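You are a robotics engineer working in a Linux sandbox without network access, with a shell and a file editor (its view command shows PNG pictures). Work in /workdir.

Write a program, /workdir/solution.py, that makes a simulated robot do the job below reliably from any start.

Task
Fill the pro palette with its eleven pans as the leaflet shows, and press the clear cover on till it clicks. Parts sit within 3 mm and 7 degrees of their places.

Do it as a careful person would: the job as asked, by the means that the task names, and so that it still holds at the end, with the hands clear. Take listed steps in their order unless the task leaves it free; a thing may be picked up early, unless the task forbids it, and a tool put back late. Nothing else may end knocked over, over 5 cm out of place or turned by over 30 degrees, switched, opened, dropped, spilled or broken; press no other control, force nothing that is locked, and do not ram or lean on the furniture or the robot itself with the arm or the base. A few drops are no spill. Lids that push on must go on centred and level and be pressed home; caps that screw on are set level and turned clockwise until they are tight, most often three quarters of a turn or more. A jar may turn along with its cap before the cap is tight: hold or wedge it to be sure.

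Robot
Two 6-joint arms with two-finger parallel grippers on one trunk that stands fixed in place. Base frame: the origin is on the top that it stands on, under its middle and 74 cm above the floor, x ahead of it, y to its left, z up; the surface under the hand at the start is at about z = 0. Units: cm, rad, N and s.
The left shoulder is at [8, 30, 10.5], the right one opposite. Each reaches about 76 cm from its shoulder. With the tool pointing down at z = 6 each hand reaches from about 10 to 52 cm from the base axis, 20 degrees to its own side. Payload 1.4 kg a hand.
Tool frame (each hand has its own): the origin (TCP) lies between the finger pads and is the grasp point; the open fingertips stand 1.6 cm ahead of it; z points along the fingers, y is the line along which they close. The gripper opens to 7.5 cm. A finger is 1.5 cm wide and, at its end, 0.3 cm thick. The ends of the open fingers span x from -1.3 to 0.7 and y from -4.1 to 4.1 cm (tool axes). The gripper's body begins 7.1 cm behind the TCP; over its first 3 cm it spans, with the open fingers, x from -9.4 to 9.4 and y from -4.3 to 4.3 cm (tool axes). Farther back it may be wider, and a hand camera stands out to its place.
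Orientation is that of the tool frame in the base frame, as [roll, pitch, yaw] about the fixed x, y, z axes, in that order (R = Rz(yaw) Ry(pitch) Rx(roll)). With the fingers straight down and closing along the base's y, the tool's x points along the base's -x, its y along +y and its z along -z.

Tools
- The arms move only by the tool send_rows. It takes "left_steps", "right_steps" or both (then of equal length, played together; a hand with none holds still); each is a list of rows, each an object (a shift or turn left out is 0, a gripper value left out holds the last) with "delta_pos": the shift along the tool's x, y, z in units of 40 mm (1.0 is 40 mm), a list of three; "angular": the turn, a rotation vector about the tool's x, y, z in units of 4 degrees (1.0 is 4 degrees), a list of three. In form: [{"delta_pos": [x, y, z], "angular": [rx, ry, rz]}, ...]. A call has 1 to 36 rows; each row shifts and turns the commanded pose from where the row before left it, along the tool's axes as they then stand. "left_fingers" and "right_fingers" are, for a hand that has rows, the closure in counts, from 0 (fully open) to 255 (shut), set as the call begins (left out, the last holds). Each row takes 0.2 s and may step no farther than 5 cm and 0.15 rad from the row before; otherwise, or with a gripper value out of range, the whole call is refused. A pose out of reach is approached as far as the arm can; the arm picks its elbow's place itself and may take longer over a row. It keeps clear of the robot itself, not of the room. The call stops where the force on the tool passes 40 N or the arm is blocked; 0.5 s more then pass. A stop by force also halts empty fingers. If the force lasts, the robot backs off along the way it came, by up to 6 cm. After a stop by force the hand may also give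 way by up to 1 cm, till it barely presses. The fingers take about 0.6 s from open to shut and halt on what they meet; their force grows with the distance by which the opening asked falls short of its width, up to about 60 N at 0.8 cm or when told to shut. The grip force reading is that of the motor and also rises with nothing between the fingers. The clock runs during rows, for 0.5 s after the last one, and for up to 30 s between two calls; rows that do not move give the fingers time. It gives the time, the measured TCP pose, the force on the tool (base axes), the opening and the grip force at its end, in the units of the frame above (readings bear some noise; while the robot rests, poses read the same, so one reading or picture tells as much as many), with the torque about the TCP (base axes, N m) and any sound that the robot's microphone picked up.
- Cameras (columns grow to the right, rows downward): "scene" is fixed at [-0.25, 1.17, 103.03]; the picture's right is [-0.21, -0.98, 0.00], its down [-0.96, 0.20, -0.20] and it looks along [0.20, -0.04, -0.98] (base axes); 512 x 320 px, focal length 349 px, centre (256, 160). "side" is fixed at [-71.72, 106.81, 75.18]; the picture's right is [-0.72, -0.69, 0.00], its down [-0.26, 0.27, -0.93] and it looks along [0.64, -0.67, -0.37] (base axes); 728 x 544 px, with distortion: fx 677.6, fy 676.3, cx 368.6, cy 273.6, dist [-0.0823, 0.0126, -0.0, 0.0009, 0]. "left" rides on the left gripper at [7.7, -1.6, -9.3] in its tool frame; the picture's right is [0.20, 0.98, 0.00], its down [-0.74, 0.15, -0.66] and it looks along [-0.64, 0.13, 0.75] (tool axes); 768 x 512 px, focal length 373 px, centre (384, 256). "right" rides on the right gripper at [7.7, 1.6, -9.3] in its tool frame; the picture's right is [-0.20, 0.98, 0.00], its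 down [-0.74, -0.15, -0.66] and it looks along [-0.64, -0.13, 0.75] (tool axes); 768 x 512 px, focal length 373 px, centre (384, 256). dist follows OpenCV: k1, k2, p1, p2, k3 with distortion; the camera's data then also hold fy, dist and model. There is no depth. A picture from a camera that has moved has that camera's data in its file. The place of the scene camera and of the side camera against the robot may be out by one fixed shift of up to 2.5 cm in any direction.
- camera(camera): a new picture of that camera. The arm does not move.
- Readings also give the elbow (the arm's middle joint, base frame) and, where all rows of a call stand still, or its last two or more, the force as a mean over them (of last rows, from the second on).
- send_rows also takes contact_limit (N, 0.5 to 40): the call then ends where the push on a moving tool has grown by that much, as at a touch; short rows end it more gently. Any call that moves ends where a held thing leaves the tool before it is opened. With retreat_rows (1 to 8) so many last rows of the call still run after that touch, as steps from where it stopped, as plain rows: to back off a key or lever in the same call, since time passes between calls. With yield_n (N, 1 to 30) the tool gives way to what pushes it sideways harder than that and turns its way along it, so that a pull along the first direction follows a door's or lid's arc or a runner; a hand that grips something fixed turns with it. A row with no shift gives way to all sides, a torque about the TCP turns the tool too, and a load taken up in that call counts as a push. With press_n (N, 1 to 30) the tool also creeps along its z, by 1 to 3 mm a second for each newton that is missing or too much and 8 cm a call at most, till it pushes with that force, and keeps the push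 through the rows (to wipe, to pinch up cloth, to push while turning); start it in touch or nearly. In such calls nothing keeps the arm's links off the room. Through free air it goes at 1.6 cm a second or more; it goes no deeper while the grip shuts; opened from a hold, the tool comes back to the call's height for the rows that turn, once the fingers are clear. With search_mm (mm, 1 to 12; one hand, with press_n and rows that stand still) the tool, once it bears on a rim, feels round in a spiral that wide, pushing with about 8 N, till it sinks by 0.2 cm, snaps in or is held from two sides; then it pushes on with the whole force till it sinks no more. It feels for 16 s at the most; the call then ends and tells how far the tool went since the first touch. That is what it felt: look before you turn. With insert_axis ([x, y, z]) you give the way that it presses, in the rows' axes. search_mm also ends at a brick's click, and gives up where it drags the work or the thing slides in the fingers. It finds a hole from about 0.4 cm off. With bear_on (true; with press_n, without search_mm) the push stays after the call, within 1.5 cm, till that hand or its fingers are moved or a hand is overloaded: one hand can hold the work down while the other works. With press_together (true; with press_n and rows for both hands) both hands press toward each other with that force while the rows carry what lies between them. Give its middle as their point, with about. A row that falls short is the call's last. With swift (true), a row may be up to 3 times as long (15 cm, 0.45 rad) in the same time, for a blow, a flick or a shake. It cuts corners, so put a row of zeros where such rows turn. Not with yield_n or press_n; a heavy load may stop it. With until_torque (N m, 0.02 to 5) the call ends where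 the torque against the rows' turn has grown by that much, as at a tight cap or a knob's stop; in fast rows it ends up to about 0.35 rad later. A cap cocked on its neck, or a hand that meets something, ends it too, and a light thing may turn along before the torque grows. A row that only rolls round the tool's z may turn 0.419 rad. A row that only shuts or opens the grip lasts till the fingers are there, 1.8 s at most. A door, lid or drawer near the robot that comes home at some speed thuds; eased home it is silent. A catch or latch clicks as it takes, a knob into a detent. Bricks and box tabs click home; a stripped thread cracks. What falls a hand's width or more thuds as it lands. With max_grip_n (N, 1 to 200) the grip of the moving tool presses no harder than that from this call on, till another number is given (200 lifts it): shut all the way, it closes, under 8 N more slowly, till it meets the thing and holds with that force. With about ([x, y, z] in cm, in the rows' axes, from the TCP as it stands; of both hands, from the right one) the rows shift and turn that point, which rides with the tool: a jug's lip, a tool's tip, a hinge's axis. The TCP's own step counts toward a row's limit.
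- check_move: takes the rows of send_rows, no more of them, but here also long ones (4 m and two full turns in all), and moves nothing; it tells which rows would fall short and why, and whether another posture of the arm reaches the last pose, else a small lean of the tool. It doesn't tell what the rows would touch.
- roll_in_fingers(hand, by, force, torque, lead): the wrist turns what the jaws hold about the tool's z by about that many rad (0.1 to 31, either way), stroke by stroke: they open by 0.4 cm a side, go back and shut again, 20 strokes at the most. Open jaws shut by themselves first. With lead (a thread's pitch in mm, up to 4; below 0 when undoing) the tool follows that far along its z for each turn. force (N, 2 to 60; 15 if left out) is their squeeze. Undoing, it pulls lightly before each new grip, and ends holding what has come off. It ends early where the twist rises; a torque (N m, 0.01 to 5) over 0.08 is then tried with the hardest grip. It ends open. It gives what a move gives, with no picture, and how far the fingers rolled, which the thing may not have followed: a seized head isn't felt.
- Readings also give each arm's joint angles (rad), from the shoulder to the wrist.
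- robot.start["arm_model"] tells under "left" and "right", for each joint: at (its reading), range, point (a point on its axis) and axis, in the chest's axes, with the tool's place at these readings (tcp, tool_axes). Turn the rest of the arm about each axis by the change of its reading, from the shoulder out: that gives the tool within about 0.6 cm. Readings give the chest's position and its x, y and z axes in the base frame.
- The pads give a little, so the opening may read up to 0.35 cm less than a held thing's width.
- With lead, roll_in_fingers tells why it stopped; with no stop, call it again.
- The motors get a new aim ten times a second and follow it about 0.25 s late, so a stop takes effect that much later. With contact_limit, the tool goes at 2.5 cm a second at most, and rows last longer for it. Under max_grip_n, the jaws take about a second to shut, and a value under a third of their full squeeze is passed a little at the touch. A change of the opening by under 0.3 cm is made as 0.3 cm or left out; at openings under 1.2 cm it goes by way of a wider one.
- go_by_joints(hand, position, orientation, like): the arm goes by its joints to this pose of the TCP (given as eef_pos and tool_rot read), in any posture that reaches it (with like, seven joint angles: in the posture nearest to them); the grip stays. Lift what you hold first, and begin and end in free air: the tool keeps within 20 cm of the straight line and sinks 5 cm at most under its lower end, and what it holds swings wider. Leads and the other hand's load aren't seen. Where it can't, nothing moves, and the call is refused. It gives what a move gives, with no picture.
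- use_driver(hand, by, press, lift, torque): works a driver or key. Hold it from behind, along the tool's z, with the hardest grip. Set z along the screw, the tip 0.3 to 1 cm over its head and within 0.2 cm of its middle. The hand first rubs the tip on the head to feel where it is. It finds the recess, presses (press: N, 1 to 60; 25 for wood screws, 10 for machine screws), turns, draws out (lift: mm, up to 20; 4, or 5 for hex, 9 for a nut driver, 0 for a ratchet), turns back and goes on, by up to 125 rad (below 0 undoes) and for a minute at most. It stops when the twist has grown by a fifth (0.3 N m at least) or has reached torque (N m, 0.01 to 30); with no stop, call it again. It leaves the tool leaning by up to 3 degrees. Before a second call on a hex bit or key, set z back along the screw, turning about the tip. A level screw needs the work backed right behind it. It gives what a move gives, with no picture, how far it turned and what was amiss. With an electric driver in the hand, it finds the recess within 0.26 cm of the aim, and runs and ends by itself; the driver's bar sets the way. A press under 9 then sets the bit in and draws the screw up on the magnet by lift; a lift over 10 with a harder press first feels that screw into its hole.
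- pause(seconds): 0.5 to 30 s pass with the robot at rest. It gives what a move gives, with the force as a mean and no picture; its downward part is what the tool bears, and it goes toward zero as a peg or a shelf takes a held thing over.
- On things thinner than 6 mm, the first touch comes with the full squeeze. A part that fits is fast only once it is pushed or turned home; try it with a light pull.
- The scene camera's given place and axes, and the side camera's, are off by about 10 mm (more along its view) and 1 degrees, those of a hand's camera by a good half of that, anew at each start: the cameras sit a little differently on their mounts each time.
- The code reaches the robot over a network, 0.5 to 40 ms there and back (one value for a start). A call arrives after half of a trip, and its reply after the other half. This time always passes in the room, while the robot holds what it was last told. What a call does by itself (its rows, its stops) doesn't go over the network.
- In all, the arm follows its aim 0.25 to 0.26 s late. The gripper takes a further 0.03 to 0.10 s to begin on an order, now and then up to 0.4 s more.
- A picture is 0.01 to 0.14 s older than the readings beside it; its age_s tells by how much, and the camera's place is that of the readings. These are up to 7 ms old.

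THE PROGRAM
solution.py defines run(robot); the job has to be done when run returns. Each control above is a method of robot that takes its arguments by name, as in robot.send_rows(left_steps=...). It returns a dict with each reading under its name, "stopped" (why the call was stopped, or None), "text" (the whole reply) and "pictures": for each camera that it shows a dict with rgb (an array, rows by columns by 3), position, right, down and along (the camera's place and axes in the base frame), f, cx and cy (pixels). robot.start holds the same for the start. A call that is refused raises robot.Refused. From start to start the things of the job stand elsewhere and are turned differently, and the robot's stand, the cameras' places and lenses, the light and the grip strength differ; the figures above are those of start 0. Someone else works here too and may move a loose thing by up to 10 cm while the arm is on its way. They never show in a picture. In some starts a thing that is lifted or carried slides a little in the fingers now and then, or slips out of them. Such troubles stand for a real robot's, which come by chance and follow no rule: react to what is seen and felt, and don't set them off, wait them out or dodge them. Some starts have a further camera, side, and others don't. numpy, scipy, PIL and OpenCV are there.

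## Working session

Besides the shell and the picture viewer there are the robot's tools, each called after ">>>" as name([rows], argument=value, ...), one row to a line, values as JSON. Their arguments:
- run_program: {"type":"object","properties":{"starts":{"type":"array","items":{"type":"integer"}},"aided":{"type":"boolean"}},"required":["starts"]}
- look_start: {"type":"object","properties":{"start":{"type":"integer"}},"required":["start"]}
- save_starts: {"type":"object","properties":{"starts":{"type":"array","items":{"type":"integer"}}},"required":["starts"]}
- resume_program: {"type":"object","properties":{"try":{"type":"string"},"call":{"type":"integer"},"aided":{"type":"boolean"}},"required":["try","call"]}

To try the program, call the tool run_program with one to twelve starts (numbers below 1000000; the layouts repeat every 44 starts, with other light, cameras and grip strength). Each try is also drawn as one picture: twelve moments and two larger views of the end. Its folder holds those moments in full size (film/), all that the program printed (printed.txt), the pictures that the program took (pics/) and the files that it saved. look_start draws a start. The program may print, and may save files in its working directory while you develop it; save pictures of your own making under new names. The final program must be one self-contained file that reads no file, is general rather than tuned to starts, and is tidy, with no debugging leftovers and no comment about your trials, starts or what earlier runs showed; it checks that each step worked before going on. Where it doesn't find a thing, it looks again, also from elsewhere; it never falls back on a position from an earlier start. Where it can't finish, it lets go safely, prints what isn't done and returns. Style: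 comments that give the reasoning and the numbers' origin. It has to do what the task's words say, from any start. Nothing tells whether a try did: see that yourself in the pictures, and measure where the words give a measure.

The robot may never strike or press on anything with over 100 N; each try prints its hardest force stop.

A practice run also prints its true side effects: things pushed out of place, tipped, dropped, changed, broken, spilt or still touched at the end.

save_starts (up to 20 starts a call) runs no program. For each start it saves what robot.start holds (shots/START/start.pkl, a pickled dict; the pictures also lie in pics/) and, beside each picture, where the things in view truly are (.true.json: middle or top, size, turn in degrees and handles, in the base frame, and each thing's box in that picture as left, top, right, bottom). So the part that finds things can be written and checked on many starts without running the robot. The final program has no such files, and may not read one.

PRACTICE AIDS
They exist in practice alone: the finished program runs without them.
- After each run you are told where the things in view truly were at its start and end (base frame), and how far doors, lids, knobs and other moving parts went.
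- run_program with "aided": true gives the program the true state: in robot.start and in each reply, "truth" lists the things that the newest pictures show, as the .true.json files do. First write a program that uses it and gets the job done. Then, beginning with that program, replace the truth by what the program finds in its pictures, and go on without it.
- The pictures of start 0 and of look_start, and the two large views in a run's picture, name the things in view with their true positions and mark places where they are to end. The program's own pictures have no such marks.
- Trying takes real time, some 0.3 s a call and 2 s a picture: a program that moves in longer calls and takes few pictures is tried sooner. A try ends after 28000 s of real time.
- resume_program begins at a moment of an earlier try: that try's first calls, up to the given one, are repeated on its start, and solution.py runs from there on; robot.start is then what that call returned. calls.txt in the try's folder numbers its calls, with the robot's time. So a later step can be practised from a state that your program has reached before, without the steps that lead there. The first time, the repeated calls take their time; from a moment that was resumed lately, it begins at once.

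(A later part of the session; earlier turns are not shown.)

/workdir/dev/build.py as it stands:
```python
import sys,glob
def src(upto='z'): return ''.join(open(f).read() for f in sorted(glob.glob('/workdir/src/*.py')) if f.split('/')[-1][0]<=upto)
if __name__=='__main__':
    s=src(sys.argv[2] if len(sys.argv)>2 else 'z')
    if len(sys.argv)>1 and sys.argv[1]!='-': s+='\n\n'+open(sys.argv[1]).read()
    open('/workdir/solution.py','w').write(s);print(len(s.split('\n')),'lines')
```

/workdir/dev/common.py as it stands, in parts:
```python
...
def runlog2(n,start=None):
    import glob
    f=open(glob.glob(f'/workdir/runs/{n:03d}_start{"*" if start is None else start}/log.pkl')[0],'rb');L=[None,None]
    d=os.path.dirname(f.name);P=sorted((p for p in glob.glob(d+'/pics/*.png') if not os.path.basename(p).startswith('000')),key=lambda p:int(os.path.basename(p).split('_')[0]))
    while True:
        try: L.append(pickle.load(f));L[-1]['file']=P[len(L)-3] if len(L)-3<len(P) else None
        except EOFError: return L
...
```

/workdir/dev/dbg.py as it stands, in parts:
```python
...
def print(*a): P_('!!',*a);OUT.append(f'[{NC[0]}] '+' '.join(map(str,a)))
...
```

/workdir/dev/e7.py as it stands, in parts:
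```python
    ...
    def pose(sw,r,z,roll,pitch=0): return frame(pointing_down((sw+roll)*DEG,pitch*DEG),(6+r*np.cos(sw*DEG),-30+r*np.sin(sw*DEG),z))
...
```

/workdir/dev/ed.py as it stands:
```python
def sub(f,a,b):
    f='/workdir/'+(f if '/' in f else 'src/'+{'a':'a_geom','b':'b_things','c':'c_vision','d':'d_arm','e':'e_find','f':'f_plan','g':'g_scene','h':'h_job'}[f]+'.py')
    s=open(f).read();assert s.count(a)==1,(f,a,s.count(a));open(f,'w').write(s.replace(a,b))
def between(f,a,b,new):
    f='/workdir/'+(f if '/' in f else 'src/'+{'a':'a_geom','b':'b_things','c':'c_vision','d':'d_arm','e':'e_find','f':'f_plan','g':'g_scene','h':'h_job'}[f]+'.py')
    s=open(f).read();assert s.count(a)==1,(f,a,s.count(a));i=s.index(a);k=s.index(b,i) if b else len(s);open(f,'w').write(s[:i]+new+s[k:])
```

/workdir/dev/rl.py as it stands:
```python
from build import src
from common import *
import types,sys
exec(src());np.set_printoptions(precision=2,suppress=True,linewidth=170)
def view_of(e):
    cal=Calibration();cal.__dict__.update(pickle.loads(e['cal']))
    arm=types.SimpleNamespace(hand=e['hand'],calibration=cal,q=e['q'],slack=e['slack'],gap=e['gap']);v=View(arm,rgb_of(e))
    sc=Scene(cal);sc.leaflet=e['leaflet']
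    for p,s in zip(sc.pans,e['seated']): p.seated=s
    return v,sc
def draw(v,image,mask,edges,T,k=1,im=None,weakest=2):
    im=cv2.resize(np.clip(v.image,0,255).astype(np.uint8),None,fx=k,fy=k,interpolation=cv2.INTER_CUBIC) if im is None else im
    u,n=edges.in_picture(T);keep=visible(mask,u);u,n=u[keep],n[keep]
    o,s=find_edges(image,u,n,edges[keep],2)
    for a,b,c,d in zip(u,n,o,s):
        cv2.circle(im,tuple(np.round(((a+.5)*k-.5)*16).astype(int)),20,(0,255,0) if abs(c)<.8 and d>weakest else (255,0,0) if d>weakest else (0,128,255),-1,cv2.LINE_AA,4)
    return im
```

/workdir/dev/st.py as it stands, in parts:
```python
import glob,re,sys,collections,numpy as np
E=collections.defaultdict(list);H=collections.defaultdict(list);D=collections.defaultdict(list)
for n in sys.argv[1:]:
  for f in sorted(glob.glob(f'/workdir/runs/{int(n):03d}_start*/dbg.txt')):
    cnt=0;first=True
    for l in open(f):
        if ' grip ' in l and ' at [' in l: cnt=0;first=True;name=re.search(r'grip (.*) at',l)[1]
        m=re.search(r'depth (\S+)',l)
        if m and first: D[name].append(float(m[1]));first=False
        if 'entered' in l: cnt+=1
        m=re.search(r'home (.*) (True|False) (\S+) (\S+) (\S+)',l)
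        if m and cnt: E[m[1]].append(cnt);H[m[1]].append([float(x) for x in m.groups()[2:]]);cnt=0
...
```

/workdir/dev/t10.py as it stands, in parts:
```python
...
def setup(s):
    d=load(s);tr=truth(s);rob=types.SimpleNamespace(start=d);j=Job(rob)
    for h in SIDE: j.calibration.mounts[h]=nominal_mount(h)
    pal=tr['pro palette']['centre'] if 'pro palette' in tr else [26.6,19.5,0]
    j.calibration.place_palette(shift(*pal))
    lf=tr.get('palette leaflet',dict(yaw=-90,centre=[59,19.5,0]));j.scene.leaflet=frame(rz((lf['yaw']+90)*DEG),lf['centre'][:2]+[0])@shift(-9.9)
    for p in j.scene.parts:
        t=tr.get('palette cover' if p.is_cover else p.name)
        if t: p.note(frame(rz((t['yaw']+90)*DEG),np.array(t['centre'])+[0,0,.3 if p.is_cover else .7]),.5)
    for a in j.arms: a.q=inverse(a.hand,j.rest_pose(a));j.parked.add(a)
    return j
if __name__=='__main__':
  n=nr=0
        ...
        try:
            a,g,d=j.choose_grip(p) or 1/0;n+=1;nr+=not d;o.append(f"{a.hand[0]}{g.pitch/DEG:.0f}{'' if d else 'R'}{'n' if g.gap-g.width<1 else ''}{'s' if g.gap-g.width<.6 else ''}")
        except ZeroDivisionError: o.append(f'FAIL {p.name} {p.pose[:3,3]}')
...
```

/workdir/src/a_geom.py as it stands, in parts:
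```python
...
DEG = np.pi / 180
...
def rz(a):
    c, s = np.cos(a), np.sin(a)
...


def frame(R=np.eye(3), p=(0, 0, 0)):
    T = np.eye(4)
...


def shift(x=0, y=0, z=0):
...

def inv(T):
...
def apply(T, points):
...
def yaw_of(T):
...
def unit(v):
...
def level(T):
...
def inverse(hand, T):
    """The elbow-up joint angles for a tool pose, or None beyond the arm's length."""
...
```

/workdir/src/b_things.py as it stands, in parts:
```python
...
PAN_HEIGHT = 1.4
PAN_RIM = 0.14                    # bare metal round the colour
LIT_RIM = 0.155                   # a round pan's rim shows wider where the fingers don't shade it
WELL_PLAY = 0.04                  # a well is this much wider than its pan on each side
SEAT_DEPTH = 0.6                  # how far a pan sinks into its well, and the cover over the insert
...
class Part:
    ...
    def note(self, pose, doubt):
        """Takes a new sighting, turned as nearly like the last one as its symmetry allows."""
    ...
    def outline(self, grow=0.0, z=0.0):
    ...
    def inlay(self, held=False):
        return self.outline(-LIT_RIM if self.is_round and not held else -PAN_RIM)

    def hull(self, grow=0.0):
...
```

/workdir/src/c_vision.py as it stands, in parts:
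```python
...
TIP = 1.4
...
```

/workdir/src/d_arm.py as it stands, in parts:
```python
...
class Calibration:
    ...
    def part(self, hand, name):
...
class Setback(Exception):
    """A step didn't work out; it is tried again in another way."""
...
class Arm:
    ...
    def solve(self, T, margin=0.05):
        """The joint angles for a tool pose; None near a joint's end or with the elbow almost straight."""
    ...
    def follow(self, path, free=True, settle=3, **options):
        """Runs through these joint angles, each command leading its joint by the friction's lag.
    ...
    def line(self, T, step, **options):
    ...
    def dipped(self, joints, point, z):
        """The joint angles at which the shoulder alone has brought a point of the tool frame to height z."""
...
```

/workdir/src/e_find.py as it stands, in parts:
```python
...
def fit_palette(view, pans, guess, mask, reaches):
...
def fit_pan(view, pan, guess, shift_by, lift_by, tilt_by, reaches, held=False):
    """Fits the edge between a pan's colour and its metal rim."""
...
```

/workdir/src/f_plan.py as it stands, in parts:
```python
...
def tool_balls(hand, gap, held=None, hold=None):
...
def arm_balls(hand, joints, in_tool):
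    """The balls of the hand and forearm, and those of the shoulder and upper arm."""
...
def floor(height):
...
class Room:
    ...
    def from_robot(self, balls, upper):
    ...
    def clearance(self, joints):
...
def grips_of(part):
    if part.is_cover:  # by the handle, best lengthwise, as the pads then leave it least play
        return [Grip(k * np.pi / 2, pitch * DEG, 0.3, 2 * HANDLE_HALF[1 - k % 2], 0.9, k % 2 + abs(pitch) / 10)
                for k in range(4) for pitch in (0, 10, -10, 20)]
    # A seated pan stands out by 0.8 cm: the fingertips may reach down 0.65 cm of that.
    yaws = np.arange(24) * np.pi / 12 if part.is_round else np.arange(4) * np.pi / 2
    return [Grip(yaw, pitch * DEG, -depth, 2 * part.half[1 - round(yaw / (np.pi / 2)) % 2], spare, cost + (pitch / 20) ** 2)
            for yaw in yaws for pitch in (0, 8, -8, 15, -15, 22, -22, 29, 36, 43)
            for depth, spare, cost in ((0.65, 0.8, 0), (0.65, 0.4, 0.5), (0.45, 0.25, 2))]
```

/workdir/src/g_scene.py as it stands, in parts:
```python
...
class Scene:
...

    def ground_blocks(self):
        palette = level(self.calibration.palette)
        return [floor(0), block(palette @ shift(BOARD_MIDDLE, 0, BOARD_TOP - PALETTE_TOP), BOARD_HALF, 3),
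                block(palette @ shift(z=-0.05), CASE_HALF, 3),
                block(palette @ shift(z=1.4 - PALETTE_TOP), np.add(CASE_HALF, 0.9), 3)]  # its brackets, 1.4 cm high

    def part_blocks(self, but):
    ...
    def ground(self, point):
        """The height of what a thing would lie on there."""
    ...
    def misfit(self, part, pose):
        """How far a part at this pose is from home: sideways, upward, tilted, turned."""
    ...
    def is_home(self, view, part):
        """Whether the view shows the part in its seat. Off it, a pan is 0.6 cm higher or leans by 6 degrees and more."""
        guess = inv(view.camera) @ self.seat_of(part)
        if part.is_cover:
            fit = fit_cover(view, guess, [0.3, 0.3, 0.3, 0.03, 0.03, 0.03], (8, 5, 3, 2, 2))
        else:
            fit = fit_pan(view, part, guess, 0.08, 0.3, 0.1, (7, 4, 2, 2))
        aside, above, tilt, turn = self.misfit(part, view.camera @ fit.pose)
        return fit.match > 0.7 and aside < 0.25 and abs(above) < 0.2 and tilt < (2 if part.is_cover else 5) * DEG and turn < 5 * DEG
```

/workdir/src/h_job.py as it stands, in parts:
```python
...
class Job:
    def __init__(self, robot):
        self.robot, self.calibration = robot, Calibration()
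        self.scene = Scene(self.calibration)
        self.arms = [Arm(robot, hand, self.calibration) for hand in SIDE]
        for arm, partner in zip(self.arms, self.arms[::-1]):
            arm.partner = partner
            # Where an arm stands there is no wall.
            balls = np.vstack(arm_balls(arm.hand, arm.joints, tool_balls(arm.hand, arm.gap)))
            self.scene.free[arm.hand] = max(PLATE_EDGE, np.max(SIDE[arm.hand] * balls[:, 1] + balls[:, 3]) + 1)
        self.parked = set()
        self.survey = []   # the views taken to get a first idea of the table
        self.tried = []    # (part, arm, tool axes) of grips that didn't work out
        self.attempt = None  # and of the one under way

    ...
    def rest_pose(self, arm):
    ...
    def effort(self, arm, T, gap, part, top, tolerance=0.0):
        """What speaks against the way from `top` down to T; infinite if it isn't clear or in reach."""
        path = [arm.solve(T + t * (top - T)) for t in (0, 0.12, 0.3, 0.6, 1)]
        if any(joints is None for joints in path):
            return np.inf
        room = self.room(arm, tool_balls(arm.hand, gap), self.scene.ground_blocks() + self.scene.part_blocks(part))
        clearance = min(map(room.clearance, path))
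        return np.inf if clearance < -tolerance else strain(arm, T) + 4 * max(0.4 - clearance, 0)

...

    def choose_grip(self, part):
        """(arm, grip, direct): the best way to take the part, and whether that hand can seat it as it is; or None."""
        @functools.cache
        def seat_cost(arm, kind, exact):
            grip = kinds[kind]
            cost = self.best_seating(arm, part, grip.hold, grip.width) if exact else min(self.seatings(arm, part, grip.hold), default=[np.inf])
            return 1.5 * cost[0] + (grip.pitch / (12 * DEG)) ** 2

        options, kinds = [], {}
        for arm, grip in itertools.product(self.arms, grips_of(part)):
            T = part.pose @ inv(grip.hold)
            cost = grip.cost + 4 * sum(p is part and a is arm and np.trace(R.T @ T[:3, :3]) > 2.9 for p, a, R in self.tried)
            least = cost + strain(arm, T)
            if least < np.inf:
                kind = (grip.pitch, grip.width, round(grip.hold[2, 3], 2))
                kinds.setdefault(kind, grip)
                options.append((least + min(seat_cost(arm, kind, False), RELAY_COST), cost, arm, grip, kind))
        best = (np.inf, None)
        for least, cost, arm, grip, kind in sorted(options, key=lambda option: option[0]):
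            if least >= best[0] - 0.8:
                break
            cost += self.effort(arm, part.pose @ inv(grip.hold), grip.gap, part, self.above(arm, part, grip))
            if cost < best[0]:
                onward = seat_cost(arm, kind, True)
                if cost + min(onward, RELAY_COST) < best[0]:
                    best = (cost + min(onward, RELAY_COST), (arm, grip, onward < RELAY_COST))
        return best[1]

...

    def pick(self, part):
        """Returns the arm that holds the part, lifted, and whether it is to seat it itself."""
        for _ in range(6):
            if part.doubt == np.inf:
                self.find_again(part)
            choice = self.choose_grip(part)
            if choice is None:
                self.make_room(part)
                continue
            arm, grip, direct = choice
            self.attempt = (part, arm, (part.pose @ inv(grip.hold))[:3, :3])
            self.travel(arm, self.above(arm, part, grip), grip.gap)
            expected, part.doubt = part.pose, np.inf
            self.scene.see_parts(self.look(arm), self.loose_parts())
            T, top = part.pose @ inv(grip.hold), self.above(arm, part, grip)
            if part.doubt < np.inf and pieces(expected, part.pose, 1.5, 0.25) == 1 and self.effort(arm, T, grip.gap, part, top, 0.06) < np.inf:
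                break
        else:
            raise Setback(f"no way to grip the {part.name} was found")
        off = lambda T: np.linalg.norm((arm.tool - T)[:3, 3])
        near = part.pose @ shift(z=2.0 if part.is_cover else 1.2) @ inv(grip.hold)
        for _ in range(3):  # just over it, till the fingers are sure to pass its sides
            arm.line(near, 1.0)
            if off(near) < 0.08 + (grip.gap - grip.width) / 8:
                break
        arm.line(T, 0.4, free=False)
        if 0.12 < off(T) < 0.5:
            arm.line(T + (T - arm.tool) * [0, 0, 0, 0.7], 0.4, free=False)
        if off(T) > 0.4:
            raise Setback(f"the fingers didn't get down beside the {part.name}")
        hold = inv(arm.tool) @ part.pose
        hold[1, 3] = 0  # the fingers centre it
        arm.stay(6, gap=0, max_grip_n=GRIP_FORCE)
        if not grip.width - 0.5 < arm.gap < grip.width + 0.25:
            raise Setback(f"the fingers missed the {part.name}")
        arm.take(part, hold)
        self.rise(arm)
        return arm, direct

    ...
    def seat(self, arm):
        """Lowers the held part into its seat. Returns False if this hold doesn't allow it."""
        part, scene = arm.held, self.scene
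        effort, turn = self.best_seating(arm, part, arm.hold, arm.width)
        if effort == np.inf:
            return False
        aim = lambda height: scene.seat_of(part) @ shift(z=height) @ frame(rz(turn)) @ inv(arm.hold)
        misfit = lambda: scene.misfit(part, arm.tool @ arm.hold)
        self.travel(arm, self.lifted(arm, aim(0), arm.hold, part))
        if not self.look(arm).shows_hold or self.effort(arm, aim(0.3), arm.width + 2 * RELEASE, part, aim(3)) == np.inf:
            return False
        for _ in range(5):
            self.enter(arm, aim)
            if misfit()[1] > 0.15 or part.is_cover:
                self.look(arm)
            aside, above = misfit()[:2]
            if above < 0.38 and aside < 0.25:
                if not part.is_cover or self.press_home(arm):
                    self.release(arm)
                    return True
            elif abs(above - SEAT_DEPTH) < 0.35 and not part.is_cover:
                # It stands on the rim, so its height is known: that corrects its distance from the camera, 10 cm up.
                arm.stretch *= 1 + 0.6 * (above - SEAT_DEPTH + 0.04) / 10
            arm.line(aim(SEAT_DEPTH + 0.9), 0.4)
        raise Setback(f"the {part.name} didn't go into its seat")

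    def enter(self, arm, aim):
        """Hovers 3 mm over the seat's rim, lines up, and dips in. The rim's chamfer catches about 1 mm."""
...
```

```bash
cd /workdir/dev; python st.py 18; grep -h -B3 "entered highlighter\|entered contour" ../runs/018_start*/dbg.txt | grep -v "^--" | grep "look\|entered" | cut -c1-170 | awk 'NR<=70'
```

```text
highlighter pan    1121111111111111 up med -0.16 sd 0.09 aside 0.07 tilt 0.7 depth 0.72 sd 0.26
contour pan        2121111211111211 up med -0.11 sd 0.07 aside 0.04 tilt 0.9 depth 0.63 sd 0.19
face powder pan    111111111111 up med -0.02 sd 0.02 aside 0.05 tilt 0.3 depth 0.61 sd 0.17
orange lip pan     131231111111 up med -0.06 sd 0.02 aside 0.04 tilt 0.4 depth 0.67 sd 0.16
red lip pan        121111111111 up med 0.01 sd 0.02 aside 0.04 tilt 0.5 depth 0.67 sd 0.10
green shadow pan   111111111111 up med -0.01 sd 0.03 aside 0.06 tilt 0.5 depth 0.60 sd 0.17
purple shadow pan  11111111111 up med 0.00 sd 0.04 aside 0.08 tilt 1.1 depth 0.57 sd 0.23
teal shadow pan    111121211111 up med -0.03 sd 0.06 aside 0.08 tilt 1.7 depth 0.74 sd 0.23
yellow shadow pan  111111111113 up med -0.02 sd 0.03 aside 0.05 tilt 0.6 depth 0.65 sd 0.15
blue shadow pan    111121112121 up med 0.04 sd 0.05 aside 0.10 tilt 2.2 depth 0.69 sd 0.16
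pink lip pan       211121111111 up med -0.06 sd 0.07 aside 0.05 tilt 0.3 depth 0.71 sd 0.15
cover              1111111111 up med -0.02 sd 0.01 aside 0.02 tilt 0.2 depth -0.30 sd 0.18
[33] look 12 r [ 30.8 -26.9   7.9] pal 0.94/222 s4.3 corr 0.13 0.5 held d 0.02 1.3 depth 0.34 aside 0.05 up 3.24 tilt 0.9 turn 0.6
[35] look 13 r [ 30.9 -26.9   5.5] pal 0.94/206 s2.9 corr 0.03 0.1 held d 0.01 0.1 depth 0.34 aside 0.09 up 0.90 tilt 0.9 turn 0.2
[38]       entered highlighter pan aside 0.06 up 0.00 stretch 1.000
[63] look 18 r [ 31.  -20.8   7.6] pal 0.99/273 s2.6 corr 0.11 0.1 held d 0.09 0.7 depth 0.69 aside 0.31 up 3.32 tilt 0.6 turn 0.1
[65] look 19 r [ 30.9 -20.7   5.2] pal 0.99/274 s1.8 corr 0.05 0.2 held d 0.00 0.7 depth 0.69 aside 0.16 up 0.91 tilt 1.2 turn 0.0
[67]       entered contour pan aside 0.10 up 0.38 stretch 1.000
[68] look 20 r [ 30.7 -20.6   4.7] pal 1.00/273 s2.9 corr 0.06 0.1 held d 0.01 1.5 depth 0.70 aside 0.12 up 0.44 tilt 0.8 turn 0.8
[71] look 21 r [ 30.9 -20.7   5.3] pal 0.99/275 s1.3 corr 0.04 0.0 held d 0.09 0.6 depth 0.77 aside 0.08 up 1.10 tilt 1.4 turn 0.8
[73]       entered contour pan aside 0.03 up 0.03 stretch 0.993
[31] look 11 r [ 32.  -26.6   7.4] pal 0.99/250 s3.0 corr 0.15 0.3 held d 0.29 0.7 depth 1.04 aside 0.12 up 3.41 tilt 0.6 turn 0.4
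[33] look 12 r [ 32.  -26.6   4.9] pal 1.00/230 s2.0 corr 0.04 0.0 held d 0.02 0.2 depth 1.04 aside 0.12 up 0.96 tilt 0.9 turn 0.6
[38]       entered highlighter pan aside 0.09 up 0.26 stretch 1.000
[51] look 16 r [ 31.8 -26.6   7.6] pal 0.84/373 s1.1 corr 0.02 0.1 held d 0.14 0.7 depth 0.60 aside 0.04 up 3.17 tilt 0.7 turn 0.2
[53] look 17 r [ 31.8 -26.6   5.3] pal 0.84/336 s2.8 corr 0.07 0.2 held d 0.01 0.5 depth 0.59 aside 0.12 up 0.87 tilt 1.5 turn 0.4
[57]       entered highlighter pan aside 0.15 up 0.44 stretch 1.000
[58] look 18 r [ 31.6 -26.6   4.9] pal 0.86/312 s1.8 corr 0.04 0.1 held d 0.01 0.3 depth 0.59 aside 0.21 up 0.44 tilt 0.6 turn 0.0
[61] look 19 r [ 31.8 -26.5   5.3] pal 0.84/333 s1.8 corr 0.04 0.1 held d 0.08 0.0 depth 0.65 aside 0.07 up 0.96 tilt 1.0 turn 0.0
[63]       entered highlighter pan aside 0.01 up -0.09 stretch 0.993
[77] look 22 r [ 31.7 -26.7   7.7] pal 0.84/373 s1.3 corr 0.04 0.1 held d 0.16 0.7 depth 0.60 aside 0.09 up 3.34 tilt 0.7 turn 0.0
[79] look 23 r [ 31.6 -26.6   5.5] pal 0.83/330 s3.1 corr 0.09 0.2 held d 0.00 0.3 depth 0.60 aside 0.10 up 1.11 tilt 0.9 turn 0.3
[88]       entered highlighter pan aside 0.09 up -0.12 stretch 1.000
[99] look 26 r [ 31.8 -26.6   7.7] pal 0.95/184 s1.8 corr 0.05 0.1 held d 0.05 1.3 depth 0.39 aside 0.06 up 3.10 tilt 1.3 turn 0.2
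[101] look 27 r [ 31.9 -26.5   5.5] pal 0.97/174 s1.3 corr 0.04 0.0 held d 0.01 0.1 depth 0.38 aside 0.14 up 0.88 tilt 0.8 turn 0.4
[103]       entered highlighter pan aside 0.07 up -0.07 stretch 1.000
[128] look 32 r [ 31.7 -20.6   7.8] pal 1.00/234 s2.8 corr 0.12 0.3 held d 0.12 1.2 depth 0.62 aside 0.23 up 3.39 tilt 1.1 turn 0.1
[130] look 33 r [ 31.7 -20.4   5.4] pal 0.99/236 s3.0 corr 0.03 0.1 held d 0.00 0.1 depth 0.63 aside 0.10 up 1.00 tilt 0.9 turn 0.5
[131]       entered contour pan aside 0.11 up 0.24 stretch 1.000
[31] look 11 r [ 32.4 -26.8   7.5] pal 0.95/191 s1.1 corr 0.04 0.1 held d 0.04 0.9 depth 0.70 aside 0.11 up 3.18 tilt 0.7 turn 0.8
[33] look 12 r [ 32.3 -26.9   5.3] pal 0.95/172 s1.9 corr 0.02 0.1 held d 0.00 1.0 depth 0.70 aside 0.11 up 0.96 tilt 1.1 turn 0.7
[37]       entered highlighter pan aside 0.03 up -0.13 stretch 1.000
[74] look 27 r [ 32.1 -20.8   7.8] pal 0.99/243 s2.7 corr 0.12 0.2 held d 0.18 0.8 depth 0.71 aside 0.18 up 3.55 tilt 0.4 turn 0.2
[76] look 28 r [ 32.  -20.6   5.3] pal 0.98/249 s2.6 corr 0.07 0.1 held d 0.00 0.7 depth 0.71 aside 0.08 up 1.06 tilt 1.0 turn 1.0
[82]       entered contour pan aside 0.07 up 0.39 stretch 1.000
[83] look 29 r [ 32.  -20.7   4.7] pal 0.99/242 s1.9 corr 0.04 0.1 held d 0.01 1.9 depth 0.71 aside 0.09 up 0.43 tilt 1.5 turn 1.0
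[86] look 30 r [ 32.1 -20.8   5.3] pal 0.98/245 s3.0 corr 0.04 0.1 held d 0.10 0.7 depth 0.79 aside 0.12 up 1.11 tilt 0.8 turn 0.3
[95]       entered contour pan aside 0.06 up 0.06 stretch 0.992
[42] look 15 l [32.  12.4  7.5] pal 0.98/293 s1.5 corr 0.06 0.1 held d 0.12 0.5 depth 0.78 aside 0.06 up 3.25 tilt 0.6 turn 0.0
[44] look 16 l [32.2 12.3  5.4] pal 0.98/265 s2.8 corr 0.07 0.1 held d 0.02 0.3 depth 0.77 aside 0.28 up 1.13 tilt 0.9 turn 0.4
[51]       entered highlighter pan aside 0.10 up 0.10 stretch 1.000
[66] look 20 l [32.  18.6  7.4] pal 0.98/279 s1.0 corr 0.04 0.1 held d 0.06 1.0 depth 0.65 aside 0.17 up 3.09 tilt 1.0 turn 0.2
[68] look 21 l [32.2 18.5  5.4] pal 0.99/270 s1.3 corr 0.02 0.1 held d 0.01 0.2 depth 0.65 aside 0.14 up 1.06 tilt 1.2 turn 0.2
[69]       entered contour pan aside 0.03 up 0.35 stretch 1.000
[43] look 13 r [30.5 -7.3  7.9] pal 0.90/404 s5.3 corr 0.40 0.7 held d 0.34 1.2 depth 0.95 aside 0.44 up 3.84 tilt 1.9 turn 0.1
[45] look 14 r [29.9 -7.2  5.2] pal 0.88/364 s3.2 corr 0.08 0.3 held d 0.05 0.4 depth 0.98 aside 0.01 up 1.14 tilt 1.2 turn 0.0
[47]       entered highlighter pan aside 0.12 up 0.21 stretch 1.000
[60] look 18 r [30.  -0.8  7.4] pal 0.99/274 s1.3 corr 0.07 0.1 held d 0.26 1.1 depth 0.46 aside 0.49 up 2.87 tilt 1.4 turn 0.3
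[62] look 19 r [30.4 -0.8  5.4] pal 0.99/252 s2.4 corr 0.06 0.1 held d 0.01 0.5 depth 0.45 aside 0.07 up 0.81 tilt 0.6 turn 0.1
[63]       entered contour pan aside 0.07 up 0.04 stretch 1.000
[51] look 18 r [ 30.3 -17.4   7.5] pal 0.95/206 s2.6 corr 0.09 0.2 held d 0.01 0.6 depth 0.49 aside 0.04 up 2.97 tilt 1.1 turn 0.0
[53] look 19 r [ 30.3 -17.4   5.3] pal 0.98/191 s2.0 corr 0.03 0.1 held d 0.04 0.1 depth 0.50 aside 0.10 up 0.84 tilt 0.9 turn 0.3
[57]       entered highlighter pan aside 0.10 up -0.20 stretch 1.000
[81] look 24 r [ 30.5 -11.2   7.4] pal 0.99/261 s2.2 corr 0.04 0.0 held d 0.25 1.2 depth 0.87 aside 0.23 up 3.33 tilt 1.3 turn 0.5
[83] look 25 r [ 30.5 -11.1   5.3] pal 1.00/259 s3.3 corr 0.07 0.1 held d 0.00 0.1 depth 0.87 aside 0.27 up 1.15 tilt 1.1 turn 0.1
[87]       entered contour pan aside 0.06 up 0.31 stretch 1.000
[88] look 26 r [ 30.2 -11.2   4.5] pal 0.99/249 s4.4 corr 0.12 0.1 held d 0.00 0.9 depth 0.87 aside 0.06 up 0.43 tilt 0.7 turn 0.4
[91] look 27 r [ 30.3 -11.2   4.8] pal 0.99/250 s2.1 corr 0.05 0.1 held d 0.10 0.8 depth 0.94 aside 0.09 up 0.78 tilt 0.8 turn 0.4
[97]       entered contour pan aside 0.12 up 0.49 stretch 0.992
[98] look 28 r [ 30.2 -11.2   4.5] pal 0.99/252 s1.7 corr 0.04 0.1 held d 0.09 0.5 depth 1.01 aside 0.19 up 0.56 tilt 0.7 turn 0.0
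[101] look 29 r [ 30.5 -11.1   4.9] pal 0.99/256 s0.7 corr 0.02 0.0 held d 0.08 0.7 depth 1.08 aside 0.18 up 0.98 tilt 0.2 turn 0.0
[109]       entered contour pan aside 0.04 up 0.34 stretch 0.992
[110] look 30 r [ 30.4 -11.2   4.3] pal 0.98/244 s1.0 corr 0.03 0.1 held d 0.09 1.2 depth 1.15 aside 0.09 up 0.43 tilt 0.5 turn 0.6
[113] look 31 r [ 30.7 -11.2   4.8] pal 0.98/250 s1.6 corr 0.02 0.0 held d 0.18 1.1 depth 1.29 aside 0.17 up 1.14 tilt 1.3 turn 0.5
[122]       entered contour pan aside 0.02 up 0.72 stretch 0.984
[123] look 32 r [ 30.6 -11.3   4.5] pal 0.97/241 s1.7 corr 0.05 0.1 held d 0.17 1.0 depth 1.42 aside 0.16 up 0.89 tilt 0.4 turn 0.2
[126] look 33 r [ 30.7 -11.2   4.5] pal 0.99/244 s1.9 corr 0.04 0.0 held d 0.07 1.0 depth 1.37 aside 0.12 up 0.89 tilt 0.9 turn 0.4
[131]       entered contour pan aside 0.09 up 0.70 stretch 1.004
[149] look 38 r [ 30.5 -11.1   7.6] pal 0.85/328 s1.6 corr 0.09 0.0 held d 0.10 0.8 depth 0.70 aside 0.18 up 3.29 tilt 0.6 turn 0.6
[151] look 39 r [ 30.5 -11.    5.2] pal 0.82/307 s2.4 corr 0.07 0.0 held d 0.03 0.2 depth 0.72 aside 0.21 up 0.93 tilt 1.1 turn 0.1
[154]       entered contour pan aside 0.10 up 0.28 stretch 1.000
[168] look 43 r [ 30.5 -10.7   7.5] pal 0.85/337 s2.1 corr 0.09 0.2 held d 0.16 0.8 depth 0.59 aside 0.24 up 3.22 tilt 0.5 turn 0.7
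```

```bash
cd /workdir/dev; cat > x3.py <<'E'
from ed import *
sub('b',"""PAN_RIM = 0.14                    # bare metal round the colour
LIT_RIM = 0.155                   # a round pan's rim shows wider where the fingers don't shade it
""","""PAN_RIM = 0.14                    # bare metal round the colour
WIDE_RIM = 0.152                  # as it shows on the oblong pans, and on round ones that the fingers don't shade
""")
sub('b',"return self.outline(-LIT_RIM if self.is_round and not held else -PAN_RIM)","wide = not held if self.is_round else self.half[0] < self.half[1]\n        return self.outline(-WIDE_RIM if wide else -PAN_RIM)")
E
python x3.py; cat > t24.py <<'E'
from rl import *
import collections
R=collections.defaultdict(list)
for s in (27,41,34,5,20,4,6,21,32,37,18,40):
    L=runlog2(18,s)
    for e in L[2:]:
        if not any(e['seated'][:4]) or e['held']=='cover' or e['file'] is None: continue
        v,sc=view_of(e);mask=v.mask
        g=inv(v.camera)@sc.calibration.palette
        if g[2,3]<5 or np.linalg.norm(g[:3,3])>26: continue
        f=fit_palette(v,sc.pans,g,mask,(4,2,2))
        if f.match<.85 or f.seen<200: continue
        for p in sc.pans:
            if p.seated:
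                fit=fit_pan(v,p,f.pose@p.seat,.08,.3,.1,(7,4,2,2))
                if fit.match>.85 and fit.seen>=34:
                    off=inv(f.pose@p.seat)@fit.pose;eye=inv(f.pose@p.seat)[:3,3];flat=off[:2,3]-off[2,3]*eye[:2]/eye[2]
                    R[p.name].append([off[2,3],*flat,flat@unit(eye[:2]),yaw_of(off)/DEG,s])
for k,v in R.items():
    v=np.array(v);m=np.array([np.median(v[v[:,-1]==s],0) for s in np.unique(v[:,-1])]);print(f'{k:18s}',len(v),'z,x,y,toward,yaw',(m.mean(0)*[10,10,10,10,1,0])[:5],(m.std(0)*[10,10,10,10,1,0])[:5])
E
time python t24.py
```

```text
highlighter pan    158 z,x,y,toward,yaw [-0.28 -0.22  0.01  0.18  0.17] [0.23 0.31 0.33 0.25 0.21]
face powder pan    150 z,x,y,toward,yaw [-0.29 -0.09  0.01  0.07 -0.  ] [0.14 0.36 0.38 0.39 0.  ]
orange lip pan     191 z,x,y,toward,yaw [-0.1  -0.11 -0.08  0.02  0.23] [0.18 0.2  0.24 0.25 0.41]
pink lip pan       95 z,x,y,toward,yaw [-0.28 -0.16 -0.2  -0.01  0.13] [0.13 0.19 0.29 0.18 0.39]
green shadow pan   132 z,x,y,toward,yaw [-0.06 -0.15  0.05  0.17 -0.  ] [0.3  0.27 0.31 0.26 0.  ]
contour pan        91 z,x,y,toward,yaw [-0.35 -0.14  0.05  0.08  0.22] [0.25 0.29 0.31 0.29 0.33]
red lip pan        86 z,x,y,toward,yaw [ 0.1   0.06  0.04 -0.01 -0.09] [0.2  0.2  0.24 0.19 0.64]
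purple shadow pan  100 z,x,y,toward,yaw [-0.14 -0.38  0.02  0.4  -0.01] [0.27 0.32 0.35 0.31 0.  ]
yellow shadow pan  64 z,x,y,toward,yaw [-0.25 -0.22  0.01  0.18  0.  ] [0.39 0.2  0.26 0.22 0.  ]
teal shadow pan    61 z,x,y,toward,yaw [-0.11 -0.31 -0.37  0.51  0.01] [1.2  0.3  0.2  0.26 0.03]
blue shadow pan    41 z,x,y,toward,yaw [-0.17  0.07  0.08  0.07  0.01] [0.32 0.22 0.2  0.22 0.01]
real	0m50.077s
user	0m46.117s
sys	0m3.521s
```

```bash
cd /workdir/dev; cat > x4.py <<'E'
from ed import *
sub('h',"""        self.tried = []    # (part, arm, tool axes) of grips that didn't work out
""","""        self.tried = []    # (part, arm, grip, tool pose) of the attempts that didn't work out
""")
sub('h',"""            cost = grip.cost + 4 * sum(p is part and a is arm and np.trace(R.T @ T[:3, :3]) > 2.9 for p, a, R in self.tried)
""","""            cost = grip.cost + self.bad_luck(part, arm, grip, T)
""")
sub('h',"    def choose_grip(self, part):",'''    def bad_luck(self, part, arm, grip, T):
        """What earlier failures say against a grip: much if it is nearly the same, a little if it is of the same kind."""
        alike = lambda S: np.linalg.norm((S - T)[:3, 3]) < 2 and np.trace(S[:3, :3].T @ T[:3, :3]) > 1 + 2 * np.cos(25 * DEG)
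        return sum(5 * alike(S) + (g.width == grip.width) + (g.pitch == grip.pitch) / 2 for p, a, g, S in self.tried if p is part and a is arm)

    def choose_grip(self, part):''')
sub('h',"self.attempt = (part, arm, (part.pose @ inv(grip.hold))[:3, :3])","self.attempt = (part, arm, grip, part.pose @ inv(grip.hold))")
sub('h',"""self.effort(arm, T, grip.gap, part, top, 0.06) < np.inf:
                break
""","""self.effort(arm, T, grip.gap, part, top, 0.06) < np.inf:
                break
            if part.doubt == np.inf:  # it has been moved, or glare hides it from here
                self.tried.append(self.attempt)
""")
between('h',"        off = lambda T: np.linalg.norm((arm.tool - T)[:3, 3])","        hold = inv(arm.tool) @ part.pose","""        self.descend(arm, part, grip)
""")
sub('h',"    def pick(self, part):",'''    def descend(self, arm, part, grip):
        """Takes the open fingers down beside the part."""
        T, tip = part.pose @ inv(grip.hold), np.array([0, 0, TIP])
        near = frame(p=part.pose[:3, 2] * (2.0 if part.is_cover else 1.2)) @ T
        for _ in range(4):  # just over it, till the fingers are sure to pass its sides
            arm.line(near, 1.0)
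            along, across, above = np.abs(apply(inv(near) @ arm.tool, tip) - tip)
            if across < 0.05 + (grip.gap - grip.width) / 8 and max(along, above) < 0.25:
                break
        arm.line(T, 0.4, free=False)
        for _ in range(3):  # the elbow is apt to stick and then jump, so the shoulder alone sets the depth right
            miss = apply(arm.tool, tip) - apply(T, tip)
            if not 0.12 < abs(miss[2]) < 0.55:
                break
            arm.follow([arm.dipped(arm.joints, tip, apply(T, tip)[2])], free=False)
        miss = apply(arm.tool, tip) - apply(T, tip)
        if abs(miss[2]) > 0.3 or np.hypot(*miss[:2]) > 0.5:
            raise Setback(f"the fingers didn't get down beside the {part.name}")

    def pick(self, part):''')
sub('h',"""            aside, above = misfit()[:2]
            if above < 0.38 and aside < 0.25:
""","""            aside, above, tilt, _ = misfit()
            # Fingertips that reach farther down than a seated pan stands out meet the palette first.
            too_deep = 0 if part.is_cover else max(TIP - arm.hold[2, 3] - (PAN_HEIGHT - SEAT_DEPTH), 0)
            if above < (0.38 if part.is_cover else 0.2 + min(too_deep, 0.15)) and aside < 0.25 and tilt < 5 * DEG:
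""")
sub('h',"""            arm.line(aim(SEAT_DEPTH + 0.9), 0.4)
""","""            arm.line(aim(SEAT_DEPTH + 0.9), 0.4)
            if too_deep > 0.25:
                break
""")
sub('g',"aside < 0.25 and abs(above) < 0.2 and","aside < 0.25 and -0.45 < above < 0.2 and")
sub('g',"""    def ground_blocks(self):
        palette = level(self.calibration.palette)
        return [floor(0), block""","""    def ground_blocks(self, sunk=0.0):
        palette = shift(z=-sunk) @ level(self.calibration.palette)
        return [floor(-sunk), block""")
sub('h',"""        room = self.room(arm, tool_balls(arm.hand, gap), self.scene.ground_blocks() + self.scene.part_blocks(part))
""","""        # Far from the palette heights are some millimetres out. The part itself tells where the ground is.
        sunk = 0.0
        if arm.held is None and np.linalg.norm((T - part.pose)[:3, 3]) < 3:
            sunk = np.clip(self.scene.ground(part.pose[:3, 3]) - apply(part.pose, part.hull())[:, 2].min(), 0, 0.6)
        room = self.room(arm, tool_balls(arm.hand, gap), self.scene.ground_blocks(sunk) + self.scene.part_blocks(part))
""")
sub('dev/t10.py',"""        if t: p.note(frame(rz((t['yaw']+90)*DEG),np.array(t['centre'])+[0,0,.3 if p.is_cover else .7]),.5)""","""        if t:
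            c=np.array(t['centre']);R=rz((t['yaw']+90)*DEG)
            if t['tilt']>2:
                d=c[:2]-[pal[0]+5,pal[1]];o=np.abs(d)-[14,28];w=np.r_[unit(np.maximum(o,0))*np.sign(d) if o.max()>0 else np.eye(2)[o.argmax()]*np.sign(d),0]
                R=Rotation.from_rotvec(np.cross([0,0,1],w)*t['tilt']*DEG).as_matrix()@R
            p.note(frame(R,c)@shift(z=.3 if p.is_cover else .7),.5)""")
sub('dev/t10.py',"""a,g,d=j.choose_grip(p) or 1/0;""","""a,g,d=j.choose_grip(p) or 1/0;o+=route_ok(j,a,g,p);""")
sub('dev/t10.py',"""if __name__==""","""def route_ok(j,a,g,p):
    a.follow=lambda path,**k:setattr(a,'q',path[-1]);out=[];a.gap=g.gap
    try:
        j.go(a,j.above(a,p,g),g.gap);j.go(a,j.rest_pose(a))
    except Setback: out=['NOWAY']
    a.q=inverse(a.hand,j.rest_pose(a));return out
if __name__==""")
E
python x4.py; (python t10.py 0 22 > o1.txt &  python t10.py 22 44 > o2.txt; wait); cat o1.txt o2.txt
```

```text
0 [ 26.6 -20.5] r0 r0 r0 r0 r0 r0 r0 l29R l8 r0 r0 r0 5.3
1 [ 26.6 -10.5] r0 r0 l0 l0R r0 r0 l0 l0 l0 l0R l8 r0 5.5
2 [ 26.6 -15.5] r0 l0R l22R l0R r8 r0 r0 l8 r0 r0 r0 r0 6.3
3 [ 26.6 -20.5] r0 r0 r0 r0 r0 l0R l0R l0R r0 r0 r0 r0 5.9
4 [ 26.6 -15.5] r0 r0 r0 r-8 r8 l0R r-15ns r0 l0 l0R r0 r0 8.7
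5 [ 26.6 -10.5] r0 l36R r0 r-8 r8 r0 r0 l-8 l0 l0R l8 r0 9.3
6 [ 21.6 -15.5] r0 l0R r0 r-8 r0 l8 l0 r0 r0 r0 r0 r0 8.2
7 [ 26.6 -20.5] r0 r0 l0R l0R r8 r-8 l0R l15R r0 r0 r0 r0 5.0
8 [ 26.6 -20.5] r0 l0R r0 l0R r0 r0 l0R r0 r0 r0 r0 r0 6.2
9 [21.6 -5.5] r0 r0 l0 r8 r0 l0 l0 FAIL purple shadow pan [15.3  23.38  1.89] l0 l0 l0 r0 9.3
10 [ 26.6 -10.5] r0 r0 l0 r0 r0 l0 l0 l0 l0 l0R l8 r0 5.9
11 [ 26.6 -20.5] r0 l8R r0 r0 r0 r15 l0R r0 r0 r0 r0 r0 6.0
12 [ 26.6 -20.5] r0 r-8 r0 l36R r0 r0 l0R l0R r0 r0 l0R r0 5.1
13 [ 26.6 -20.5] r0 r0 r0 l22R r0 r15 l0R r0 l8 r0 r0 r0 5.9
14 [ 26.6 -15.5] r0 l0R l8 l29R r0 r0 r0 r0 r0 r0 r-8 r0 6.8
15 [ 26.6 -20.5] r0 r0 r0 l0R r0 l15R r0 l0R r0 r0 r0 r0 6.3
16 [ 26.6 -10.5] r0 r0 l0 l29R r0 l0 r0 l0 l0 l0R r0 r0 5.9
17 [ 26.6 -20.5] r0 r0 l0R r0 r0 r8 r0 r0 r0 r0 r0 r0 6.6
18 [ 26.6 -20.5] r0 l22Rn r0 l0R FAIL pink lip pan [ 16.47 -28.9    1.86] l0R r0 r0 r0 r0 r0 r0 6.9
19 [ 26.6 -10.5] r0 r-8 l0 r0 r0 r8 r0 l0 l0 l0R l8 r0 5.3
20 [ 26.6 -20.5] r0 r0 r8 l29R r0 l0R r0 r8 l8 r0 r0 r0 6.6
21 [ 26.6 -20.5] r0n r0 l0R r0 r0 r0 r-8 r0 r0 r0 r0 r0 5.9
262 45
22 [ 26.6 -10.5] r0 r0 r0 l0R l0R l8 l0 l0 l0 l0R r0 r0 5.8
23 [ 26.6 -20.5] r0 r0 l0R l36R r0 r0 r0 r0 r0 r0 l0R r0 5.9
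24 [ 26.6 -20.5] r0 r0 r0 r0 r0 r0 l0R r0 r0 r0 r-8 r0 6.5
25 [ 26.6 -20.5] r0 l15R l0R r0 r8 r-8 r8 r0 r8 r0 r0 r0 6.0
26 [21.6 -5.5] r0 r0 l0 l8 r0 l43R l0 l0 l0 l0 l0 r0 6.5
27 [26.6 19.5] l0 l0 l0 l0 l8 l0 l0 l8 l0 l8 l0 l0 5.9
28 [ 26.6 -20.5] r0 r0 r0 l0R r0 r0 r8 l0R l8 l0R r0 r0 5.5
29 [ 26.6 -20.5] r0 r0 r8 r0 r0 r0 l0R l0R r0 r-8 r0 r0 5.9
30 [ 21.6 -15.5] r0 r0 r0 l0R r0 r-8n l0 l0 l0 l0R l8R r0 6.5
31 [ 26.6 -20.5] r0 r0 r0 l0R r0 l0R r0 r0 l8 l0R r0 r0 5.5
32 [26.6 -0.5] r8 r0 l0 l0 r0 l0 l0 l0 l0 l0 l0 r0 6.9
33 [ 26.6 -10.5] r0 r15 r0 l0R r0 l0 r0 r0 l0 l0R r0 r0 6.6
34 [ 26.6 -10.5] r0 r0 l0 l29R r0 r0 l0 r0 l0 r0 l8 r0 6.2
35 [ 26.6 -10.5] r0 r0 l0 l0R r0 l8 r0 l0 l0 l0R r0 r0 6.0
36 [ 26.6 -20.5] r0 r0 r0 l0R r0n l8R r0 l0R r0 r0 l0R r0 5.9
37 [ 26.6 -20.5] r0 l0R l0R r0 r0 r0 r0 r0 l8 r0 r0 r0 7.6
38 [ 21.6 -10.5] r0 l8 l0 r0 r8 l0 l0 l0 l0 l0R r0 r0 6.2
39 [26.6 -0.5] r0 l8 l0 l0 r0 l0 l0 l0 l0 l0 l0 r0 6.6
40 [26.6 -5.5] r0n r8 l0 r0 r0 l0 l0 l-8 r0 l8 l0 r0 7.6
41 [ 26.6 -10.5] r0 r0 l0 l0R r0 r8 l0 l0 l43R l15R l8 r0 5.2
42 [ 26.6 -15.5] r0 r0 l8 r0 r0 r0 l0R r0 r0 l29R r0 r0 5.5
43 [ 26.6 -20.5] r0 r0 l0R r0 r0 r0 r0 r0 r-8 r0 r0 r0 6.5
264 39
```

```bash
cd /workdir/dev; cat > x5.py <<'E'
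from ed import *
sub('f',"for pitch in (0, 8, -8, 15, -15, 22, -22, 29, 36, 43)","for pitch in (0, *np.outer((8, 15, 22, 29, 36, 43, 50), (1, -1)).flat)")
E
python x5.py; python t10.py 9 10; python t10.py 18 19; cat > t25.py <<'E'
from t10 import *
s,name=int(sys.argv[1]),sys.argv[2];j=setup(s)
for p in j.scene.pans:
    if p.name.startswith(name): break
    p.seated=True
R=[]
for a,g in itertools.product(j.arms,grips_of(p)):
    T=p.pose@inv(g.hold);top=j.above(a,p,g);path=[a.solve(T+t*(top-T)) for t in (0,.12,.3,.6,1)]
    if any(q is None for q in path): continue
    room=j.room(a,tool_balls(a.hand,g.gap),j.scene.ground_blocks()+j.scene.part_blocks(p))
    c=[room.clearance(q) for q in path];own=[room.from_robot(*arm_balls(a.hand,q,room.in_tool)) for q in path]
    R.append((min(c),a.hand,g.yaw/DEG,g.pitch/DEG,g.gap,np.array(c),np.array(own),path[0]))
for r in sorted(R,key=lambda r:-r[0])[:10]: print('%.2f %s %.0f %.0f %.1f'%r[:5],*r[5:])
E
python t25.py 9 purple; python t25.py 18 pink
```

```text
9 [21.6 -5.5] r0 r0 l0 r8 r0 l0 l0 l-36Rn l0 l0 l0 r0 10.9
12 1
18 [ 26.6 -20.5] r0 l22Rn r0 l0R FAIL pink lip pan [ 16.47 -28.9    1.86] l0R r0 r0 r0 r0 r0 r0 8.3
11 3
0.88 left 315 -50 3.3 [0.88 1.45 1.87 2.09 1.59] [1.98 2.13 2.37 2.59 2.09] [ 0.57  0.18  2.24  1.25  1.42 -0.5 ]
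0.87 left 300 -50 3.3 [0.87 1.16 1.45 2.02 1.47] [1.51 1.66 1.95 2.52 1.97] [ 0.73  0.06  2.3   1.19  1.52 -0.51]
0.68 left 330 -50 3.3 [0.68 1.25 1.8  1.85 1.85] [2.29 2.26 2.3  2.35 2.35] [ 0.41  0.31  2.18  1.3   1.33 -0.48]
0.67 left 300 -50 3.6 [0.67 1.11 1.4  2.01 1.37] [1.46 1.61 1.9  2.51 1.87] [ 0.73  0.06  2.3   1.19  1.52 -0.51]
0.66 left 315 -50 3.6 [0.66 1.25 1.87 2.07 1.52] [1.94 2.09 2.37 2.57 2.02] [ 0.57  0.19  2.24  1.24  1.42 -0.5 ]
0.65 left 300 -50 4.4 [0.65 1.11 1.4  1.88 1.11] [1.46 1.61 1.9  2.38 1.61] [ 0.73  0.06  2.3   1.19  1.52 -0.51]
0.62 left 330 -43 3.3 [0.62 0.8  1.14 1.42 1.85] [1.12 1.3  1.64 1.92 2.35] [ 0.37  0.2   2.25  1.24  1.3  -0.49]
0.57 left 315 -50 4.4 [0.57 1.15 1.87 2.07 1.35] [1.94 2.09 2.37 2.57 1.85] [ 0.57  0.19  2.24  1.24  1.42 -0.5 ]
0.55 left 330 -43 3.6 [0.55 0.74 1.09 1.4  1.85] [1.07 1.24 1.59 1.9  2.35] [ 0.37  0.2   2.25  1.23  1.29 -0.49]
0.48 left 330 -50 3.6 [0.48 1.09 1.79 1.85 1.82] [2.31 2.27 2.29 2.35 2.32] [ 0.42  0.31  2.19  1.29  1.33 -0.48]
-0.49 right 90 -43 3.3 [ 0.3   0.39  0.58  0.37 -0.49] [0.8  0.89 1.08 0.87 0.01] [-0.73  0.06  2.47  1.13  1.15  0.13]
-0.51 right 90 -50 3.3 [-0.51  0.09  0.47  0.29 -0.37] [1.09 1.17 0.97 0.79 0.13] [-0.73  0.21  2.41  1.17  1.14  0.07]
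-0.54 right 180 -50 3.3 [-0.54 -0.06 -0.15 -0.23 -0.43] [0.51 0.51 0.35 0.27 0.07] [0.39 0.22 2.26 1.23 1.74 0.02]
-0.58 right 90 -43 3.6 [ 0.21  0.36  0.54  0.33 -0.58] [ 0.78  0.86  1.04  0.83 -0.08] [-0.73  0.07  2.47  1.12  1.15  0.13]
-0.70 right 90 -50 3.6 [-0.7  -0.07  0.49  0.31 -0.46] [1.07 1.16 0.99 0.81 0.04] [-0.73  0.22  2.41  1.16  1.14  0.08]
-0.70 right 90 -50 4.4 [-0.7  -0.07  0.49  0.31 -0.7 ] [ 1.07  1.16  0.99  0.81 -0.2 ] [-0.73  0.22  2.41  1.16  1.14  0.08]
-0.76 right 180 -50 3.6 [-0.76 -0.25 -0.12 -0.23 -0.43] [0.49 0.56 0.38 0.27 0.07] [0.39 0.22 2.26 1.23 1.74 0.02]
-0.82 right 180 -50 4.4 [-0.82 -0.31 -0.12 -0.23 -0.43] [0.49 0.56 0.38 0.27 0.07] [0.39 0.22 2.26 1.23 1.74 0.02]
-0.83 right 90 -43 4.4 [-0.12  0.33  0.54  0.16 -0.83] [ 0.78  0.86  1.04  0.66 -0.33] [-0.73  0.07  2.47  1.12  1.15  0.13]
-0.88 right 90 -36 3.3 [ 0.26  0.34  0.15 -0.29 -0.88] [ 0.76  0.84  0.65  0.21 -0.38] [-0.72 -0.1   2.53  1.09  1.17  0.19]
```

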